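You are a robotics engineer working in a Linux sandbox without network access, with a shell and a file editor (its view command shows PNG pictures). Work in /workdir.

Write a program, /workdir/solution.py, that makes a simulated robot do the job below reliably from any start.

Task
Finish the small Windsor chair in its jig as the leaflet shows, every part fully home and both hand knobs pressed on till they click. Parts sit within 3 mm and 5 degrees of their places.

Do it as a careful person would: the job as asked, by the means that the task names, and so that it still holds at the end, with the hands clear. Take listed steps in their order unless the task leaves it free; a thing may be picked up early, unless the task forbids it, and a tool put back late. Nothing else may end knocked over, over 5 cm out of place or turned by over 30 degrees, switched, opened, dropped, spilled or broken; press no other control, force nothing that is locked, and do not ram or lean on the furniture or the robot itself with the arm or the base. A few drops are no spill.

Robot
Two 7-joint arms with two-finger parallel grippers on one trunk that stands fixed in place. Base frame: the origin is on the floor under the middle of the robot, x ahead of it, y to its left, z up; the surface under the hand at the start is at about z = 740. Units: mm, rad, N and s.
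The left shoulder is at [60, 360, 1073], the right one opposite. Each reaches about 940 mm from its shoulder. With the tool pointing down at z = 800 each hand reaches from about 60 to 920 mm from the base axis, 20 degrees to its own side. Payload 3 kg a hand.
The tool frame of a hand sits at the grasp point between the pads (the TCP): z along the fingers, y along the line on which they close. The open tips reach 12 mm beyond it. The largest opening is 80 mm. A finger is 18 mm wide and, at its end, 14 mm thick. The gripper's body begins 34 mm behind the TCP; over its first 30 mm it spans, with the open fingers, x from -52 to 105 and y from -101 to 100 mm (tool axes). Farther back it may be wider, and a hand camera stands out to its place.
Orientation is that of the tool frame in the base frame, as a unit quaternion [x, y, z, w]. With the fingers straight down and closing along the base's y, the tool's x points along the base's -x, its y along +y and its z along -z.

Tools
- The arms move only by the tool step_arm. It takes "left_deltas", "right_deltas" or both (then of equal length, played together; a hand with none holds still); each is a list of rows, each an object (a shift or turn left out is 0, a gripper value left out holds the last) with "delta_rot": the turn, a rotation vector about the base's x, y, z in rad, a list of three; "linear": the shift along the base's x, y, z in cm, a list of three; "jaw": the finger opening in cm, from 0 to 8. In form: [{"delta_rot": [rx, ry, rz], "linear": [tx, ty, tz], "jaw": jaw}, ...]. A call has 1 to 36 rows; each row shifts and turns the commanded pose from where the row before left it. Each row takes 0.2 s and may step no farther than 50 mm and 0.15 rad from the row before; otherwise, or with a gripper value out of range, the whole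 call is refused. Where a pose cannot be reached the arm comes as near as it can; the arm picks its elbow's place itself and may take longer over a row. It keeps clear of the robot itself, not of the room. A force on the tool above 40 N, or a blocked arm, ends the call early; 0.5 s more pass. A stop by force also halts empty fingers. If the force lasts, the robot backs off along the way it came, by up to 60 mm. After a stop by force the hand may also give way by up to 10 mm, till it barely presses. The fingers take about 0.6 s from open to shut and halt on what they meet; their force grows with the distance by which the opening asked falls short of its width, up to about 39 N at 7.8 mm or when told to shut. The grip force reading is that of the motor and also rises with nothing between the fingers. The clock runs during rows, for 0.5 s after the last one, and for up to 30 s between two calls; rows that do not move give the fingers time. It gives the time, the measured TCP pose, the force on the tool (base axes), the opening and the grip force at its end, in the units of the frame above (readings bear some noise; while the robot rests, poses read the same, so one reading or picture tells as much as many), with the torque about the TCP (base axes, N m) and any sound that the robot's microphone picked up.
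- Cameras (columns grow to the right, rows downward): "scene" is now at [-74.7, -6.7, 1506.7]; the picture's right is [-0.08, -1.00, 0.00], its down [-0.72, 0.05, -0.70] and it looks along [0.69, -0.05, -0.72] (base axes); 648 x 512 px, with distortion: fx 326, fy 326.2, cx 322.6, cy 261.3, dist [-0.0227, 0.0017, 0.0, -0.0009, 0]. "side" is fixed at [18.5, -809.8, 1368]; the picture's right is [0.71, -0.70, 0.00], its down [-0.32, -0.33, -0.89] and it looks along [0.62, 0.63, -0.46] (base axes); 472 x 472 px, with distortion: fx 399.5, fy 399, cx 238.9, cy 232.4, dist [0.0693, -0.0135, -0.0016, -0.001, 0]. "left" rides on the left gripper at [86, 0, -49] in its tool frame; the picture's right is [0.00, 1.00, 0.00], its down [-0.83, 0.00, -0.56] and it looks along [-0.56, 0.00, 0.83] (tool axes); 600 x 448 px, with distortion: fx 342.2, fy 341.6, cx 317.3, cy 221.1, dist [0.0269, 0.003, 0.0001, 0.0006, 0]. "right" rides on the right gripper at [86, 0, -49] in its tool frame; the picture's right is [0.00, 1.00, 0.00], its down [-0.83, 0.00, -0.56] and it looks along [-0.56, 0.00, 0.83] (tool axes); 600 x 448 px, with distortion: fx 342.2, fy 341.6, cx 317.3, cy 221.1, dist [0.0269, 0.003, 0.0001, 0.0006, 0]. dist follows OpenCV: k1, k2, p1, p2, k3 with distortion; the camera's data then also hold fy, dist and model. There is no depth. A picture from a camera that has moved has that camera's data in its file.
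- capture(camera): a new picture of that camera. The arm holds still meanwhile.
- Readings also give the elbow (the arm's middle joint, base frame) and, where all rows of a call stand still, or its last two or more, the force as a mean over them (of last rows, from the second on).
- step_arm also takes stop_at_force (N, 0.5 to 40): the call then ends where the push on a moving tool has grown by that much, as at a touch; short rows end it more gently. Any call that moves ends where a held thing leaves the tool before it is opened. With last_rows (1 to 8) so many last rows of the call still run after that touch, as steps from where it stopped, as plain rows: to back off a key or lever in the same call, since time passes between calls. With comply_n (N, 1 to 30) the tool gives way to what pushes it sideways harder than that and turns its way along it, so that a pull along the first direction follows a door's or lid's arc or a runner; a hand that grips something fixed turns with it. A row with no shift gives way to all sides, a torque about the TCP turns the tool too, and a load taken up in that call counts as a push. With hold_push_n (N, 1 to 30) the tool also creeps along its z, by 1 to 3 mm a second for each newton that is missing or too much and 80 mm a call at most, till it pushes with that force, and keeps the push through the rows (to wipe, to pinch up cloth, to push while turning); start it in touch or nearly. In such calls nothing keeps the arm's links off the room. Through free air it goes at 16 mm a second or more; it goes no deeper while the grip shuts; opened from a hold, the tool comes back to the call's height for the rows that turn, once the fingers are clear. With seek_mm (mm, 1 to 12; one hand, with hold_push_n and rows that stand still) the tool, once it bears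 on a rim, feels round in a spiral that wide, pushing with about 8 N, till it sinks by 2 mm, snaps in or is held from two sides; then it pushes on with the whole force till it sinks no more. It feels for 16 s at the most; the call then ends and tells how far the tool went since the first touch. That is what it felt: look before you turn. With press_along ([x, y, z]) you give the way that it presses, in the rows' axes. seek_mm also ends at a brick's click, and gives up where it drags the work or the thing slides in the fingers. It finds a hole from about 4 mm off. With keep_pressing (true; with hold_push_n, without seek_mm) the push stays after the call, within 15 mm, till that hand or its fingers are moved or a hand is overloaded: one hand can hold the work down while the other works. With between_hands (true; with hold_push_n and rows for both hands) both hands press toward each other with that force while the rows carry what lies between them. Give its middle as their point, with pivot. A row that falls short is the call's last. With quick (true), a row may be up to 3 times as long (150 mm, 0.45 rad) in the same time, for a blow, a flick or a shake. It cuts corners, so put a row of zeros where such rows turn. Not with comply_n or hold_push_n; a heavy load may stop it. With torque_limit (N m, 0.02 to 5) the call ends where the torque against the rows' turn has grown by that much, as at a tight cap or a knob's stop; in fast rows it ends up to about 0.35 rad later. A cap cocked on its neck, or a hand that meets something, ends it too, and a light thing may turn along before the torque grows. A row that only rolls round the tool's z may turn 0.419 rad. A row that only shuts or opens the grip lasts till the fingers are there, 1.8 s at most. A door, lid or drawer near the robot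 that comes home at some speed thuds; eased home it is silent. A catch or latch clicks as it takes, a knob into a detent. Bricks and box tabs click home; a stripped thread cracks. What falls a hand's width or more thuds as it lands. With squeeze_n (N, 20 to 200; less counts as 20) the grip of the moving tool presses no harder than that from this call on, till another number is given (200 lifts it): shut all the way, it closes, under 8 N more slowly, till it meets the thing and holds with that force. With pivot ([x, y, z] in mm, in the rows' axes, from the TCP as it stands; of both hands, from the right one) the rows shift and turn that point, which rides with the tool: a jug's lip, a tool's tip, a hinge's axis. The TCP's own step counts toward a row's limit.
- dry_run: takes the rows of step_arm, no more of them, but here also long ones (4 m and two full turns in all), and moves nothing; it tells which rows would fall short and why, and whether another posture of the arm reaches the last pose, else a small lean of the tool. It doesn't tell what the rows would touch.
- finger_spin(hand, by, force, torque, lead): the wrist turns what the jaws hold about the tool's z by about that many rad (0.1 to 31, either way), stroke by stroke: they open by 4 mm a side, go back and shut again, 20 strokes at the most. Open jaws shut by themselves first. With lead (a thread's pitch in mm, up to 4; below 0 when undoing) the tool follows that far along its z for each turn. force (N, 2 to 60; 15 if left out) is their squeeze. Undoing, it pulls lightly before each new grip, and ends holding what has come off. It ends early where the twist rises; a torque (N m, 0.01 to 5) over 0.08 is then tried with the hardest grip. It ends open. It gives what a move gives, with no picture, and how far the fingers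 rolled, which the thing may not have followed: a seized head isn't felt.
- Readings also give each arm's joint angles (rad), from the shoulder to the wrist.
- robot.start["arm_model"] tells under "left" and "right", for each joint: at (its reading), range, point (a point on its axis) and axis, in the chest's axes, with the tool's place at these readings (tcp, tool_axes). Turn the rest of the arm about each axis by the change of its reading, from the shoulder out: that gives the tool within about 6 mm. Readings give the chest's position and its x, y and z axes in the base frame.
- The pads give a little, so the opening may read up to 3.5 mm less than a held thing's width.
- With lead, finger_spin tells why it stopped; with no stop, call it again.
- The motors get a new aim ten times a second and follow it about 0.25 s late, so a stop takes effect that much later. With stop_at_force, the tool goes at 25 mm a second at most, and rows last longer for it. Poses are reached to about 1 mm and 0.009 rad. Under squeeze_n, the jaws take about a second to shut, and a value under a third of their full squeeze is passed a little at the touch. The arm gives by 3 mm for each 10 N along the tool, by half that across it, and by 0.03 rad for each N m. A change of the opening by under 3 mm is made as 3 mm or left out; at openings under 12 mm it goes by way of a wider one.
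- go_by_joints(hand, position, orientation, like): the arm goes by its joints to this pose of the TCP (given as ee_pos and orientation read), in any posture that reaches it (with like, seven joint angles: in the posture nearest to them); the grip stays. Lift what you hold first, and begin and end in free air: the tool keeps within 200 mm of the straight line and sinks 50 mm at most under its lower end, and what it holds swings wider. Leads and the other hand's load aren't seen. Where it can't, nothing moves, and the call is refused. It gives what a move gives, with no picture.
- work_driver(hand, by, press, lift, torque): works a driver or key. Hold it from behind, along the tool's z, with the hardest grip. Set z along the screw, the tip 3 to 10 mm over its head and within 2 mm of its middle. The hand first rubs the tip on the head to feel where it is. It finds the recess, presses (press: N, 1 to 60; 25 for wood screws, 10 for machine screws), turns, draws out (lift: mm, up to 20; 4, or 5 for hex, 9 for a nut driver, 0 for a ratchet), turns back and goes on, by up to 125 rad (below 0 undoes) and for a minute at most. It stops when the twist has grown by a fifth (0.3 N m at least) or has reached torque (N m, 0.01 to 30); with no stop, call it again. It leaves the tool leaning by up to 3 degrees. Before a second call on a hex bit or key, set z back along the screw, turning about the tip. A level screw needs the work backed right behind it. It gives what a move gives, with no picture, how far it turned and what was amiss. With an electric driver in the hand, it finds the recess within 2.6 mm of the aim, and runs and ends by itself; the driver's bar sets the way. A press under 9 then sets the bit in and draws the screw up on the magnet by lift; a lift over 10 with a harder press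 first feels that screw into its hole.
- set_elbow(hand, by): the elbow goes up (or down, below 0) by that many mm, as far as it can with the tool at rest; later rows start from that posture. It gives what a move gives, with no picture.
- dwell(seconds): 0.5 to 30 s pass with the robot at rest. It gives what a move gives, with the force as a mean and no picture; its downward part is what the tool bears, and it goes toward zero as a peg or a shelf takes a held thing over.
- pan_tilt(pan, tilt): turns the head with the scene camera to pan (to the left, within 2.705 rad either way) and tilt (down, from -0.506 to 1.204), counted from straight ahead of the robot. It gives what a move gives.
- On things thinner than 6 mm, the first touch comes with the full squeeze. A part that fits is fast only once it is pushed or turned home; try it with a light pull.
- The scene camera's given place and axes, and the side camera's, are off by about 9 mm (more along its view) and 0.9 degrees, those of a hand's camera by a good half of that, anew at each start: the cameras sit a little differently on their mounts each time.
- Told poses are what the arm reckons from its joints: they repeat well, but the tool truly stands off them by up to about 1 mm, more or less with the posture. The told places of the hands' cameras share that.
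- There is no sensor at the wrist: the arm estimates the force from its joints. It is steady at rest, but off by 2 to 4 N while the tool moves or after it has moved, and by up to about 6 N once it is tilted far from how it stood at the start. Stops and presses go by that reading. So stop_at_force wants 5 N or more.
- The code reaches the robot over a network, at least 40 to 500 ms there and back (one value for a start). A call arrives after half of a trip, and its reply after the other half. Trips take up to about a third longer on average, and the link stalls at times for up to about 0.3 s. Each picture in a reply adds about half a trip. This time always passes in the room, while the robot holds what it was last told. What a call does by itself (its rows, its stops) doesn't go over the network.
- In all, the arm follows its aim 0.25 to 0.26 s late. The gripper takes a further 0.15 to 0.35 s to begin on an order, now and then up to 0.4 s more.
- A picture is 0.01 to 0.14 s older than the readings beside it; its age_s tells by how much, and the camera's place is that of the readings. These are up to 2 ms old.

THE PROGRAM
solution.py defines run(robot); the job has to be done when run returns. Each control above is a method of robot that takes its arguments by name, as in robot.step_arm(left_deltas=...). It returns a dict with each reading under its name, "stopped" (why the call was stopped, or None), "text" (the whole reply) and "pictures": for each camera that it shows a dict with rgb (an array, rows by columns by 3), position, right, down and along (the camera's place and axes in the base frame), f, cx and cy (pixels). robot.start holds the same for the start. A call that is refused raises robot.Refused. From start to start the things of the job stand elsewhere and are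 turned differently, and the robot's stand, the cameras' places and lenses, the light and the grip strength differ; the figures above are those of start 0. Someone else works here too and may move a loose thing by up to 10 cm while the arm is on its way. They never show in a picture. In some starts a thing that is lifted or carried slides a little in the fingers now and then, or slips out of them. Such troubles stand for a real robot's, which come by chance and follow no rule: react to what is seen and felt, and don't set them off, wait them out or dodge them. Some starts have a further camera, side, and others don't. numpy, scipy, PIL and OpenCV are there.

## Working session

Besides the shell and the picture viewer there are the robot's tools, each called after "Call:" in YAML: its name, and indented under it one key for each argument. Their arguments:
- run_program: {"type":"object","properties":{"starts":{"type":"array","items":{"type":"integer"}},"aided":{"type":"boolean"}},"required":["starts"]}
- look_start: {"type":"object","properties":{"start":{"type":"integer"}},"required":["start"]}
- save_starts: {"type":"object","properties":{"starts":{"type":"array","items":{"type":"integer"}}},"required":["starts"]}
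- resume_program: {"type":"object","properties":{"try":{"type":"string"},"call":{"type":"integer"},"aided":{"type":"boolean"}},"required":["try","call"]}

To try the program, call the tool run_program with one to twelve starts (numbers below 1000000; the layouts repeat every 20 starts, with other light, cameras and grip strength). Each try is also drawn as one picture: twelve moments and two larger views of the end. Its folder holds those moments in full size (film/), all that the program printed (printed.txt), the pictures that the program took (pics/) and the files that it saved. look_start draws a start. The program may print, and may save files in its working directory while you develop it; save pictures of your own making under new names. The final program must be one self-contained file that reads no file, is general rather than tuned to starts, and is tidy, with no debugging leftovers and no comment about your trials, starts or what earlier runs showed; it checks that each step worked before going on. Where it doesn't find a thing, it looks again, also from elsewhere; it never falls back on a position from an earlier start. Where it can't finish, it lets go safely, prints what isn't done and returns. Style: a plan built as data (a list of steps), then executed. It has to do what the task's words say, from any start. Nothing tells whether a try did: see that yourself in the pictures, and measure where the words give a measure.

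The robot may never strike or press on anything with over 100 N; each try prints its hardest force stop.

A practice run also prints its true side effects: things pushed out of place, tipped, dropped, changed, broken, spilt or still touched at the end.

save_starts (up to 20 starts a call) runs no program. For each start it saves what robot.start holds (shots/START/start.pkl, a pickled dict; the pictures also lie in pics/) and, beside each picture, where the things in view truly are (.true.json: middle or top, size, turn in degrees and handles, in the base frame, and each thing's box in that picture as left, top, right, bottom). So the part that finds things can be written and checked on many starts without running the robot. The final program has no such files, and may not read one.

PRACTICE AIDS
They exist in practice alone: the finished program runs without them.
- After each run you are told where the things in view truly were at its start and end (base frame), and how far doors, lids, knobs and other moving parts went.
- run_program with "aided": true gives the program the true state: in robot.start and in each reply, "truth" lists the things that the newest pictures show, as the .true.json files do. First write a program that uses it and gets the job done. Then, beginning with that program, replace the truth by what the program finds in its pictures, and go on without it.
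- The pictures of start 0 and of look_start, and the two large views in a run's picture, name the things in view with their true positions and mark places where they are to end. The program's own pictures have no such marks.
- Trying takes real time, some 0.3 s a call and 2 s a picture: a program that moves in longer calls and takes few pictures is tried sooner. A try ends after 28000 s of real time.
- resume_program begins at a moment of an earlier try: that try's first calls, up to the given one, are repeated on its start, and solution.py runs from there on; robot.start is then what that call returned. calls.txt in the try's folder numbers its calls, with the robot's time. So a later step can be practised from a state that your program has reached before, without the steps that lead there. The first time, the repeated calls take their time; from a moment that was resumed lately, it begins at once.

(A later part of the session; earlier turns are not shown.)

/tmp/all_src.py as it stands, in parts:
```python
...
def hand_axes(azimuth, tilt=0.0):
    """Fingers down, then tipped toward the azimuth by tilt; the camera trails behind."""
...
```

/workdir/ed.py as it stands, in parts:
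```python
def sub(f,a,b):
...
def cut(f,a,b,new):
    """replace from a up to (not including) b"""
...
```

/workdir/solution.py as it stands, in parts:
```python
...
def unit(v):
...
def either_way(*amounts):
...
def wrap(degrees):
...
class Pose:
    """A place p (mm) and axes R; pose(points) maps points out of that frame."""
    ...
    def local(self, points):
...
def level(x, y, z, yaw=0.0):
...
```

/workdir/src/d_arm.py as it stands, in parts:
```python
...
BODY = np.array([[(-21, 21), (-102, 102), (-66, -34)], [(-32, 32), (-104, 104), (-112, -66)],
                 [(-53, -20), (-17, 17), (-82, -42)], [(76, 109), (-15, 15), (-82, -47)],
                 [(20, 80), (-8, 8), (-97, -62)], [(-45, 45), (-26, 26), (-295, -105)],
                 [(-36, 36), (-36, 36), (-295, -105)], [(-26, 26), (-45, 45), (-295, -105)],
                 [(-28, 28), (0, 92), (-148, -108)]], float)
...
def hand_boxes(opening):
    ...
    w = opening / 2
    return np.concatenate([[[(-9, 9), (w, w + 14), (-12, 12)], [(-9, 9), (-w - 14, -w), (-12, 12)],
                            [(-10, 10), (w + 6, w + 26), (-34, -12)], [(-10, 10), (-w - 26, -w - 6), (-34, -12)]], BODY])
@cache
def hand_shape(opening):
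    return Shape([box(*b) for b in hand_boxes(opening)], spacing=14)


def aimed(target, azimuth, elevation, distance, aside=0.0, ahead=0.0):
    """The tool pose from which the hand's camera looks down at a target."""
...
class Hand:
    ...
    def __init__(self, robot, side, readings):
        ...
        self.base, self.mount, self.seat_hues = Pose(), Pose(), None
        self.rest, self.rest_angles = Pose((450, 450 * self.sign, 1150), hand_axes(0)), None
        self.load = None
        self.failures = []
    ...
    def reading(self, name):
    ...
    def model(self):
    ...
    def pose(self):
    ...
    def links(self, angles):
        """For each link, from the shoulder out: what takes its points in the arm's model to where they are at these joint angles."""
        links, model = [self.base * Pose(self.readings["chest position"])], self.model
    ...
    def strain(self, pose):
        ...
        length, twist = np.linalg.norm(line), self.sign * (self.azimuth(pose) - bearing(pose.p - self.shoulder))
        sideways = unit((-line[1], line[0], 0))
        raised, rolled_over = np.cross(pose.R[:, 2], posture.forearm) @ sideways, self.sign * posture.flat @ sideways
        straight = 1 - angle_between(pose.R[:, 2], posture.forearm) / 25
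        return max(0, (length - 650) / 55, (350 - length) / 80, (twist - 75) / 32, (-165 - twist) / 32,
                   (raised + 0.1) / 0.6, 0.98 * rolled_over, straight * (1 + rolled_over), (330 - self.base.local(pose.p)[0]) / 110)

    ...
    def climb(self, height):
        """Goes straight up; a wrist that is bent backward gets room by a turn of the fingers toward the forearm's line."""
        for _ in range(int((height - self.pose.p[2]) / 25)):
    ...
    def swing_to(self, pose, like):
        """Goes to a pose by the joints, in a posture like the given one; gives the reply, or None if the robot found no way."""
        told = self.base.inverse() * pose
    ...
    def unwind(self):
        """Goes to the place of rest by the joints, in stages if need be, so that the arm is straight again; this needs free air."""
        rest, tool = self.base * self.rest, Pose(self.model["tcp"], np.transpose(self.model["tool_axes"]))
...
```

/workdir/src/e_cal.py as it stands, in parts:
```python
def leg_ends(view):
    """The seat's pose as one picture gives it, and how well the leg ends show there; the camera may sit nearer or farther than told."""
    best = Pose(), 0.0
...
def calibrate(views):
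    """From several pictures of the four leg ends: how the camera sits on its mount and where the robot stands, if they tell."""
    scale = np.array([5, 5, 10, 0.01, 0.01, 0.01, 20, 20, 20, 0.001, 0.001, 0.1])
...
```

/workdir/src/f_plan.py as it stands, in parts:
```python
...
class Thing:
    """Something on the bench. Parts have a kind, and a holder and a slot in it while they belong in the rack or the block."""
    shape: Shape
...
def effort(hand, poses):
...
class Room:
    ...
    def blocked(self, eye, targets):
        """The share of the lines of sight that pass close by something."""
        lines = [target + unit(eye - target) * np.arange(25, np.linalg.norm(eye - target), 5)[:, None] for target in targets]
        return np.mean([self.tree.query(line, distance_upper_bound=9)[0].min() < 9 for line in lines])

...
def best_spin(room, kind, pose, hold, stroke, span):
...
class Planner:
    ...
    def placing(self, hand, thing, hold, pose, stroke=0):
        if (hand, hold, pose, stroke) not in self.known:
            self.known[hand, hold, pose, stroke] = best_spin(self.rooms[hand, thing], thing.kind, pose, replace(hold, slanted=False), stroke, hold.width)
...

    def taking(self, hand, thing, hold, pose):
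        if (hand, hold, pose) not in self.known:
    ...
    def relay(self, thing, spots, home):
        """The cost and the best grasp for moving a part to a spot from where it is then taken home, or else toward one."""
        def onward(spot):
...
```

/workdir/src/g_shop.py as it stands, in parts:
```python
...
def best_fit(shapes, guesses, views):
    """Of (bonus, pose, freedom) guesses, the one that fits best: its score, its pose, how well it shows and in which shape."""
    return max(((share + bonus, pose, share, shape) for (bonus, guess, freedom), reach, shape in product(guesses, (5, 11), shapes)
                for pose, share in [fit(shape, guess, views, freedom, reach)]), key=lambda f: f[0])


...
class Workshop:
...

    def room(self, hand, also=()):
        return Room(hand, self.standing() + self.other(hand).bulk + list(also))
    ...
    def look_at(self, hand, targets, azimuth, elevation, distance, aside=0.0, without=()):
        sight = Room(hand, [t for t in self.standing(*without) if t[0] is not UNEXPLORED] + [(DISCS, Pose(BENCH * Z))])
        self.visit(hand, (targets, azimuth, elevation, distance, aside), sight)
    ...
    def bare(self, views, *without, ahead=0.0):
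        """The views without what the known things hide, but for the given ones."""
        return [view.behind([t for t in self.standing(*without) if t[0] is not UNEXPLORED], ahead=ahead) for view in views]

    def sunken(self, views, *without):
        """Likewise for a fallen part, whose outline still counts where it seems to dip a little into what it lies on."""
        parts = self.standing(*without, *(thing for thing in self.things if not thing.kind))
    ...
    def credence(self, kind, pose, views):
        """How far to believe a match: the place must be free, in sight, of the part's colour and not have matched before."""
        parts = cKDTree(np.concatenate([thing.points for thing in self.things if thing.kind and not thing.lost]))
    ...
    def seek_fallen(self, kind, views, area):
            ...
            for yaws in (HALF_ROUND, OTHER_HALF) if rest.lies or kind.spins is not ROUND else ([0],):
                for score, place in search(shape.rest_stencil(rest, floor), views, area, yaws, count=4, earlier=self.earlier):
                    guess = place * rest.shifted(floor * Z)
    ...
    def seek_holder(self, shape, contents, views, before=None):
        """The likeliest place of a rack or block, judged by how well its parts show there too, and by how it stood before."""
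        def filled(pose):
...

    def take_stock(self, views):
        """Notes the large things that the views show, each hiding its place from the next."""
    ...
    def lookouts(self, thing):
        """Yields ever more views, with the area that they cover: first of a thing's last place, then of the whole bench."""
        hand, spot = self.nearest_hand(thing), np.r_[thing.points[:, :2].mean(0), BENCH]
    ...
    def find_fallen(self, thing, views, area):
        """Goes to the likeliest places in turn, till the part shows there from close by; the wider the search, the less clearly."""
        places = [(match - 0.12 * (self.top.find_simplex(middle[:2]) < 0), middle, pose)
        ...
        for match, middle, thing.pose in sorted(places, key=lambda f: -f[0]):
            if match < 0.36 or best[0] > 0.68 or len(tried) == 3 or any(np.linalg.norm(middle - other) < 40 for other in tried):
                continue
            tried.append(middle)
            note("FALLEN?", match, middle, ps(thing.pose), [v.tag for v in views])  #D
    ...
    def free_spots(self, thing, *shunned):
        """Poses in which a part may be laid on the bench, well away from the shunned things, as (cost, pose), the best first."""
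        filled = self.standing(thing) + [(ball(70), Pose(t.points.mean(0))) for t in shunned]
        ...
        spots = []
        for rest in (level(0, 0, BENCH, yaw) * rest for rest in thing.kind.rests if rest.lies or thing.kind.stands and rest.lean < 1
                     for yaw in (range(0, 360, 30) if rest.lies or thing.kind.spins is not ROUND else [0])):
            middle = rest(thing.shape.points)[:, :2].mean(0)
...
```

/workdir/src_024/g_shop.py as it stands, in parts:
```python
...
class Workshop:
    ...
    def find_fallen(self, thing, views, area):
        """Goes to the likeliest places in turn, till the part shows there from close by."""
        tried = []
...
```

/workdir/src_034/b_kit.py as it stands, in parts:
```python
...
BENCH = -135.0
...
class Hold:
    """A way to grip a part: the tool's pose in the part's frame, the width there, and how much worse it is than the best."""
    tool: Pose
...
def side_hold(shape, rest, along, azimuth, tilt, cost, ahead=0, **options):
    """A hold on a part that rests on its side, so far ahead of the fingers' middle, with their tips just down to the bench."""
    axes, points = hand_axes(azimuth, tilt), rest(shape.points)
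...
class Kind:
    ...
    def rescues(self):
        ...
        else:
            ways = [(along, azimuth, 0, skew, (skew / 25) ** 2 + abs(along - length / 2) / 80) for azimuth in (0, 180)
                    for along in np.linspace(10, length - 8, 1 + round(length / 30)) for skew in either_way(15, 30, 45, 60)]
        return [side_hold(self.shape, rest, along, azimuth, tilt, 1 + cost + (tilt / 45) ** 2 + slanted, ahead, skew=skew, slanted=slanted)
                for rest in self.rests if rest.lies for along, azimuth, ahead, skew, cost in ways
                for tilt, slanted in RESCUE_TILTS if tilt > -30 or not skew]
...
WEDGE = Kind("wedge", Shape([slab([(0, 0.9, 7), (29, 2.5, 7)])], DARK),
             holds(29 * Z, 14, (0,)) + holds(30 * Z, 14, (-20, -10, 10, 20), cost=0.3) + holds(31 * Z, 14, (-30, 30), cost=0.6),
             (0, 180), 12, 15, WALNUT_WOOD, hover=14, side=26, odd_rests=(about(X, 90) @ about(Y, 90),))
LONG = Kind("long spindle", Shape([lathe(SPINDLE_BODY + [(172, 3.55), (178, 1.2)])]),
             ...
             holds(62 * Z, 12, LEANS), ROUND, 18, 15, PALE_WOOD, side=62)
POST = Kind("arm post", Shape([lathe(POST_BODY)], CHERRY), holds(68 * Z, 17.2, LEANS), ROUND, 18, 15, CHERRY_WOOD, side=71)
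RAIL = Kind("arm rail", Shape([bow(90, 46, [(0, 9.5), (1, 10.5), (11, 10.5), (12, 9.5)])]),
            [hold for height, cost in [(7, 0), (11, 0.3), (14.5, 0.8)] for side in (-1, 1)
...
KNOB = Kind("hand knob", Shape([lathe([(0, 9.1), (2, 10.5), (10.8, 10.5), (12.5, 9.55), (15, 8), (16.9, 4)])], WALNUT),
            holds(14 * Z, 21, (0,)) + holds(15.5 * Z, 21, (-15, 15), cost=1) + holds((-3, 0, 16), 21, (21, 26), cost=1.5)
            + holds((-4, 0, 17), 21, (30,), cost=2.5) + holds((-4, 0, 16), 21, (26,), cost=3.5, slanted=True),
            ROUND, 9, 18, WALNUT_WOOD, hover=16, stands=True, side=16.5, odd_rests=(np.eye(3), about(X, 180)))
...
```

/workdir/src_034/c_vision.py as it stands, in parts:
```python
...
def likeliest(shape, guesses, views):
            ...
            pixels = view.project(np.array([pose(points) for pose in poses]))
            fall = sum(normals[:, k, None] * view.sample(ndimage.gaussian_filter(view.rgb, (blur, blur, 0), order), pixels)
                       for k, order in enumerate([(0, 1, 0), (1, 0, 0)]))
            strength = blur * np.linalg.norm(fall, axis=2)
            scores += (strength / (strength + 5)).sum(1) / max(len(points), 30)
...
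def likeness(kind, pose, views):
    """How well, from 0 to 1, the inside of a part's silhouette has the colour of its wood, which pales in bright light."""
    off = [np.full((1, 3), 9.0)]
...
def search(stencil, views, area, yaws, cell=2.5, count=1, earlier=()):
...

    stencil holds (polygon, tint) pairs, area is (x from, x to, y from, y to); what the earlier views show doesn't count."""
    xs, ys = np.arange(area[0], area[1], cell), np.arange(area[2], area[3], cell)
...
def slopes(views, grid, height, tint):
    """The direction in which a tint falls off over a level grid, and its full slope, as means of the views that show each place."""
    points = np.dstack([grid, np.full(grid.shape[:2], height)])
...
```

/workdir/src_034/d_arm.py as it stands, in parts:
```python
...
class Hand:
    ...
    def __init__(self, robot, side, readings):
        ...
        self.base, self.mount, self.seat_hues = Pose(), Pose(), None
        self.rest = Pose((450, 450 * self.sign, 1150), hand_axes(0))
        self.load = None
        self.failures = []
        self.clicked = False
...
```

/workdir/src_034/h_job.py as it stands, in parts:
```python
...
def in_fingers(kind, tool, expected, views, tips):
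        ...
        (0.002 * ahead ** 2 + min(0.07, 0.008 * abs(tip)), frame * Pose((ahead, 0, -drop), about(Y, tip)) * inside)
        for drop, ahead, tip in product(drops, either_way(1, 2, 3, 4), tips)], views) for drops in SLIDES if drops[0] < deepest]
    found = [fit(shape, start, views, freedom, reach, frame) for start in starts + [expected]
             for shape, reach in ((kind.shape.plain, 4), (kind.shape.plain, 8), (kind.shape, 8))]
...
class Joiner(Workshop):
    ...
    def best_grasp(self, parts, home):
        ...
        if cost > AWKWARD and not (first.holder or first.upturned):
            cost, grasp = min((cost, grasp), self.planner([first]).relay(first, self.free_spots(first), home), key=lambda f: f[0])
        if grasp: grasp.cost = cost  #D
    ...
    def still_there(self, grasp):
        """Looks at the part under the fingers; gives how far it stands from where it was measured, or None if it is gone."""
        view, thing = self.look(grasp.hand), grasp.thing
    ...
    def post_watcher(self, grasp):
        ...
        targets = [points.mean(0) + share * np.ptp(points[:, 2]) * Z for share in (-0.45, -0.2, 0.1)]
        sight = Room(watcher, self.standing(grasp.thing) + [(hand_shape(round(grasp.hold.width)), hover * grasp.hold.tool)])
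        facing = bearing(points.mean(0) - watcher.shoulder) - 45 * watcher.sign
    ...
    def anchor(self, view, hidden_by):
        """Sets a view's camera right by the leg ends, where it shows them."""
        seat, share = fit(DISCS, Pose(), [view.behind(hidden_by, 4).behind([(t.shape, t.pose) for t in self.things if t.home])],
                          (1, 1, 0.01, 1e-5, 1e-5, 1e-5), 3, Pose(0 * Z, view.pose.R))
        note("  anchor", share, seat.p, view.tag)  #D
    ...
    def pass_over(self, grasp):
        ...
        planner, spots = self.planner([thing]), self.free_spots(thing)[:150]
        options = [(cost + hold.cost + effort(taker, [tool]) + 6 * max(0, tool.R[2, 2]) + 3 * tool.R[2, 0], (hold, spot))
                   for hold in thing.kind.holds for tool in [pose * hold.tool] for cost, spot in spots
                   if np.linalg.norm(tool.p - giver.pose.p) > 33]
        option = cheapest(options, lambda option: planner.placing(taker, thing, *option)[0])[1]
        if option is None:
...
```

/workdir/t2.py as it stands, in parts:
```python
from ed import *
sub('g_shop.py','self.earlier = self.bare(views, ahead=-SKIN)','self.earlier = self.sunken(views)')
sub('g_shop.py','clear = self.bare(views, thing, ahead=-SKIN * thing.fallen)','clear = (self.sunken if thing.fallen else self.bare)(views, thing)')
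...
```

```bash
cd /workdir && cat > t.py <<'E'
from ed import *
B,C,D,E_,F,G,H='b_kit.py','c_vision.py','d_arm.py','e_cal.py','f_plan.py','g_shop.py','h_job.py'
sub(B,"A way to grip a part: the tool's pose in the part's frame, the width there, and how much worse it is than the best.","A way to grip a part: the tool's pose in the part's frame, the width there, and its cost beside other holds.")
sub(B,"A hold on a part that rests on its side, so far ahead of the fingers' middle, with their tips just down to the bench.","A hold on a lying part, so far ahead of the fingers' middle, with their tips just down to the bench.")
cut(B,'            ways = [(along, azimuth, 0, skew','                for rest in self.rests if rest.lies for along','''            places = np.linspace(10, length - 8, 1 + round(length / 30))
            ways = [(along, azimuth, 0, skew, (skew / 25) ** 2 + abs(along - length / 2) / 80)
                    for azimuth, along, skew in product((0, 180), places, either_way(15, 30, 45, 60))]
        return [side_hold(self.shape, rest, along, azimuth, tilt, 1 + cost + (tilt / 45) ** 2 + slanted, ahead,
                          skew=skew, slanted=slanted)
''')
sub(B,'''holds(30 * Z, 14, (-20, -10, 10, 20), cost=0.3) + holds(31''','''holds(30 * Z, 14, (-20, -10, 10, 20), cost=0.3)
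             + holds(31''')
sub(B,'''CHERRY), holds(68 * Z''','''CHERRY),
            holds(68 * Z''')
sub(B,'''cost=1) + holds((-3, 0, 16), 21, (21, 26), cost=1.5)
            + holds((-4, 0, 17), 21, (30,), cost=2.5) + holds(''','''cost=1)
            + holds((-3, 0, 16), 21, (21, 26), cost=1.5) + holds((-4, 0, 17), 21, (30,), cost=2.5)
            + holds(''')
sub(C,'''            fall = sum(normals[:, k, None] * view.sample(ndimage.gaussian_filter(view.rgb, (blur, blur, 0), order), pixels)
                       for k, order in enumerate([(0, 1, 0), (1, 0, 0)]))
''','''            gradient = [ndimage.gaussian_filter(view.rgb, (blur, blur, 0), order) for order in [(0, 1, 0), (1, 0, 0)]]
            fall = sum(normals[:, k, None] * view.sample(gradient[k], pixels) for k in (0, 1))
''')
sub(C,"How well, from 0 to 1, the inside of a part's silhouette has the colour of its wood, which pales in bright light.","How well, from 0 to 1, a part's silhouette is filled with the colour of its wood, which pales in the light.")
sub(C,"stencil holds (polygon, tint) pairs, area is (x from, x to, y from, y to); what the earlier views show doesn't count.\"\"\"","stencil holds (polygon, tint) pairs and area is (x from, x to, y from, y to).\n    What the earlier views show as well doesn't count.\"\"\"")
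sub(C,"The direction in which a tint falls off over a level grid, and its full slope, as means of the views that show each place.","The direction in which a tint falls off over a level grid, and its full slope, as means over the views.")
cut(D,'    return np.concatenate([[[(-9, 9), (w, w + 14)','\n\n\n@cache\ndef hand_shape','''    tips = [[(-9, 9), y, (-12, 12)] for y in [(w, w + 14), (-w - 14, -w)]]
    roots = [[(-10, 10), y, (-34, -12)] for y in [(w + 6, w + 26), (-w - 26, -w - 6)]]
    return np.concatenate([tips, roots, BODY])''')
sub(D,"For each link, from the shoulder out: what takes its points in the arm's model to where they are at these joint angles.","For each link, from the shoulder out: how it stands at these joint angles, relative to the arm's model.")
sub(D,'''        return max(0, (length - 650) / 55, (350 - length) / 80, (twist - 75) / 32, (-165 - twist) / 32,
                   (raised + 0.1) / 0.6, 0.98 * rolled_over, straight * (1 + rolled_over), (330 - self.base.local(pose.p)[0]) / 110)''','''        return max(0, (length - 650) / 55, (350 - length) / 80, (330 - self.base.local(pose.p)[0]) / 110,
                   (twist - 75) / 32, (-165 - twist) / 32,
                   (raised + 0.1) / 0.6, 0.98 * rolled_over, straight * (1 + rolled_over))''')
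sub(D,'''        sideways = unit((-line[1], line[0], 0))''','''        sideways = unit((-line[1], line[0], 0))''')
sub(D,"Goes straight up; a wrist that is bent backward gets room by a turn of the fingers toward the forearm's line.","Goes straight up; a wrist that is bent backward is eased by turning the fingers toward the forearm's line.")
sub(D,"Goes to a pose by the joints, in a posture like the given one; gives the reply, or None if the robot found no way.","Goes to a pose by the joints, in a posture like the given one; gives None if the robot finds no way.")
sub(D,"Goes to the place of rest by the joints, in stages if need be, so that the arm is straight again; this needs free air.","Straightens the arm by going to rest by the joints, in stages if need be; this needs free air.")
sub(E_,"The seat's pose as one picture gives it, and how well the leg ends show there; the camera may sit nearer or farther than told.","The seat's pose in one picture, at whatever height it seems to be, and how well its leg ends show there.")
sub(E_,"From several pictures of the four leg ends: how the camera sits on its mount and where the robot stands, if they tell.","How the camera sits on its mount and where the robot stands, if these pictures of the leg ends tell.")
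sub(F,"Something on the bench. Parts have a kind, and a holder and a slot in it while they belong in the rack or the block.","Something on the bench. Parts have a kind, and a holder and a slot while they belong in the rack or block.")
sub(F,'''np.arange(25, np.linalg.norm(eye - target), 5)[:, None] for target in targets]''','''np.arange(25, np.linalg.norm(eye - target), 5)[:, None]
                 for target in targets]''')
cut(F,'        if (hand, hold, pose, stroke) not in self.known:','    def taking','''        key = hand, hold, pose, stroke
        if key not in self.known:
            upright = replace(hold, slanted=False)
            self.known[key] = best_spin(self.rooms[hand, thing], thing.kind, pose, upright, stroke, hold.width)
        return self.known[key]

''')
sub(F,"The cost and the best grasp for moving a part to a spot from where it is then taken home, or else toward one.","The cost and the best grasp for moving a part to a spot from which it can be taken home, or toward one.")
sub(G,"Of (bonus, pose, freedom) guesses, the one that fits best: its score, its pose, how well it shows and in which shape.","The best fit of (bonus, pose, freedom) guesses: its score, its pose, how well it shows and in which shape.")
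sub(G,'''    return max(((share + bonus, pose, share, shape) for (bonus, guess, freedom), reach, shape in product(guesses, (5, 11), shapes)
''','''    return max(((share + bonus, pose, share, shape)
                for (bonus, guess, freedom), reach, shape in product(guesses, (5, 11), shapes)
''')
sub(G,'''        return [view.behind([t for t in self.standing(*without) if t[0] is not UNEXPLORED], ahead=ahead) for view in views]''','''        return [view.behind(self.in_sight(*without), ahead=ahead) for view in views]''')
sub(G,'''        sight = Room(hand, [t for t in self.standing(*without) if t[0] is not UNEXPLORED] + [(DISCS, Pose(BENCH * Z))])''','''        sight = Room(hand, self.in_sight(*without) + [(DISCS, Pose(BENCH * Z))])''')
sub(G,'''    def room(self, hand, also=()):''','''    def in_sight(self, *without):
        return [(shape, pose) for shape, pose in self.standing(*without) if shape is not UNEXPLORED]

    def room(self, hand, also=()):''')
sub(G,"Likewise for a fallen part, whose outline still counts where it seems to dip a little into what it lies on.","Likewise for a fallen part, whose outline also counts where it seems to dip a little into its support.")
sub(G,"How far to believe a match: the place must be free, in sight, of the part's colour and not have matched before.","How far to believe a match: the place must be free, in sight, of the part's colour and changed since.")
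sub(G,"must be free, in sight, of the part's colour and changed since.","must be free, in sight, of the part's colour and newly so.")
sub(G,'''                for score, place in search(shape.rest_stencil(rest, floor), views, area, yaws, count=4, earlier=self.earlier):''','''                stencil = shape.rest_stencil(rest, floor)
                for score, place in search(stencil, views, area, yaws, count=4, earlier=self.earlier):''')
cut(G,'''        """The likeliest place of a rack or block''','    def take_stock','''        """The likeliest place of a rack or block, judged by its parts as well, and by how it stood before."""
        def merit(match, pose):
            some = contents[::1 + len(contents) // 5]
            filled = np.mean([fit(kind.shape, pose * slot, views, FLAT, 3)[1] for kind, slot in some])
            return 0.4 * match + 0.6 * filled - 0.3 * bool(before and abs(wrap(pose.yaw - before.yaw)) > 90)

        places = [(match, pose * level(0, 0, 0, spin)) for (match, pose), spin
                  in product(self.seek(shape, views, shape.stencil(2, BENCH), HALF_ROUND)[:3], (0, 180))]
        return max(((merit(match, pose), pose) for match, pose in places), key=lambda f: f[0])

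''')
sub(G,"Yields ever more views, with the area that they cover: first of a thing's last place, then of the whole bench.","Yields ever more views and the area that they cover: of a thing's last place, then of the whole bench.")
sub(G,"Goes to the likeliest places in turn, till the part shows there from close by; the wider the search, the less clearly.","Goes to the likeliest places in turn, till the part shows there from close by.")
sub(G,'''            if match < 0.36 or best[0] > 0.68 or len(tried) == 3 or any(np.linalg.norm(middle - other) < 40 for other in tried):
                continue
''','''            if match < 0.36 or best[0] > 0.68 or len(tried) == 3:
                break
            if any(np.linalg.norm(middle - other) < 40 for other in tried):
                continue
''')
sub(G,"Poses in which a part may be laid on the bench, well away from the shunned things, as (cost, pose), the best first.","Where a part may be laid on the bench, well away from the shunned things, as (cost, pose), the best first.")
sub(G,'''        for rest in (level(0, 0, BENCH, yaw) * rest for rest in thing.kind.rests if rest.lies or thing.kind.stands and rest.lean < 1
''','''        steady = [rest for rest in thing.kind.rests if rest.lies or thing.kind.stands and rest.lean < 1]
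        for rest in (level(0, 0, BENCH, yaw) * rest for rest in steady
''')
sub(H,'''either_way(1, 2, 3, 4), tips)], views) for drops in SLIDES if drops[0] < deepest]''','''either_way(1, 2, 3, 4), tips)], views)
        for drops in SLIDES if drops[0] < deepest]''')
sub(H,'''            cost, grasp = min((cost, grasp), self.planner([first]).relay(first, self.free_spots(first), home), key=lambda f: f[0])''','''            relay = self.planner([first]).relay(first, self.free_spots(first), home)
            cost, grasp = min((cost, grasp), relay, key=lambda f: f[0])''')
sub(H,"Looks at the part under the fingers; gives how far it stands from where it was measured, or None if it is gone.","Looks at the part under the fingers; gives how far it is off its measured place, or None if it is gone.")
sub(H,'''        sight = Room(watcher, self.standing(grasp.thing) + [(hand_shape(round(grasp.hold.width)), hover * grasp.hold.tool)])''','''        holding = hand_shape(round(grasp.hold.width)), hover * grasp.hold.tool
        sight = Room(watcher, self.standing(grasp.thing) + [holding])''')
sub(H,'''        seat, share = fit(DISCS, Pose(), [view.behind(hidden_by, 4).behind([(t.shape, t.pose) for t in self.things if t.home])],
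                          (1, 1, 0.01, 1e-5, 1e-5, 1e-5), 3, Pose(0 * Z, view.pose.R))''','''        clear = view.behind(hidden_by, 4).behind([(t.shape, t.pose) for t in self.things if t.home])
        seat, share = fit(DISCS, Pose(), [clear], (1, 1, 0.01, 1e-5, 1e-5, 1e-5), 3, Pose(0 * Z, view.pose.R))''')
sub(H,'''        options = [(cost + hold.cost + effort(taker, [tool]) + 6 * max(0, tool.R[2, 2]) + 3 * tool.R[2, 0], (hold, spot))
                   for hold in thing.kind.holds for tool in [pose * hold.tool] for cost, spot in spots
                   if np.linalg.norm(tool.p - giver.pose.p) > 33]
''','''        takings = [(hold.cost + effort(taker, [tool]) + 6 * max(0, tool.R[2, 2]) + 3 * tool.R[2, 0], hold)
                   for hold in thing.kind.holds for tool in [pose * hold.tool]
                   if np.linalg.norm(tool.p - giver.pose.p) > 33]
        options = [(taking + cost, (hold, spot)) for (taking, hold), (cost, spot) in product(takings, spots)]
''')
E
python t.py && python final.py && awk '{ if (length>120) print FNR": "length": "$0}' solution.py
```

```text
2184 lines; longest 120
once: ['__mul__', 'run', '__post_init__', 'numpy', '__call__']
dbg: []
```

```bash
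cd /workdir && cat > t.py <<'E'
from ed import *
sub('d_arm.py','''        self.rest, self.rest_angles = Pose((450, 450 * self.sign, 1150), hand_axes(0)), None
''','''        self.rest = Pose((450, 450 * self.sign, 1150), hand_axes(0))
        self.rest_angles = None  #R         self.rest_angles = self.reading("joint angles")
''')
E
python t.py && ./mk.sh x6.py && python plan_all.py 033_start279 033_start280
```

```text
279 
280 cres18 r c6.2 fl[-0.4 -0.5 -1. ] RELAY
```

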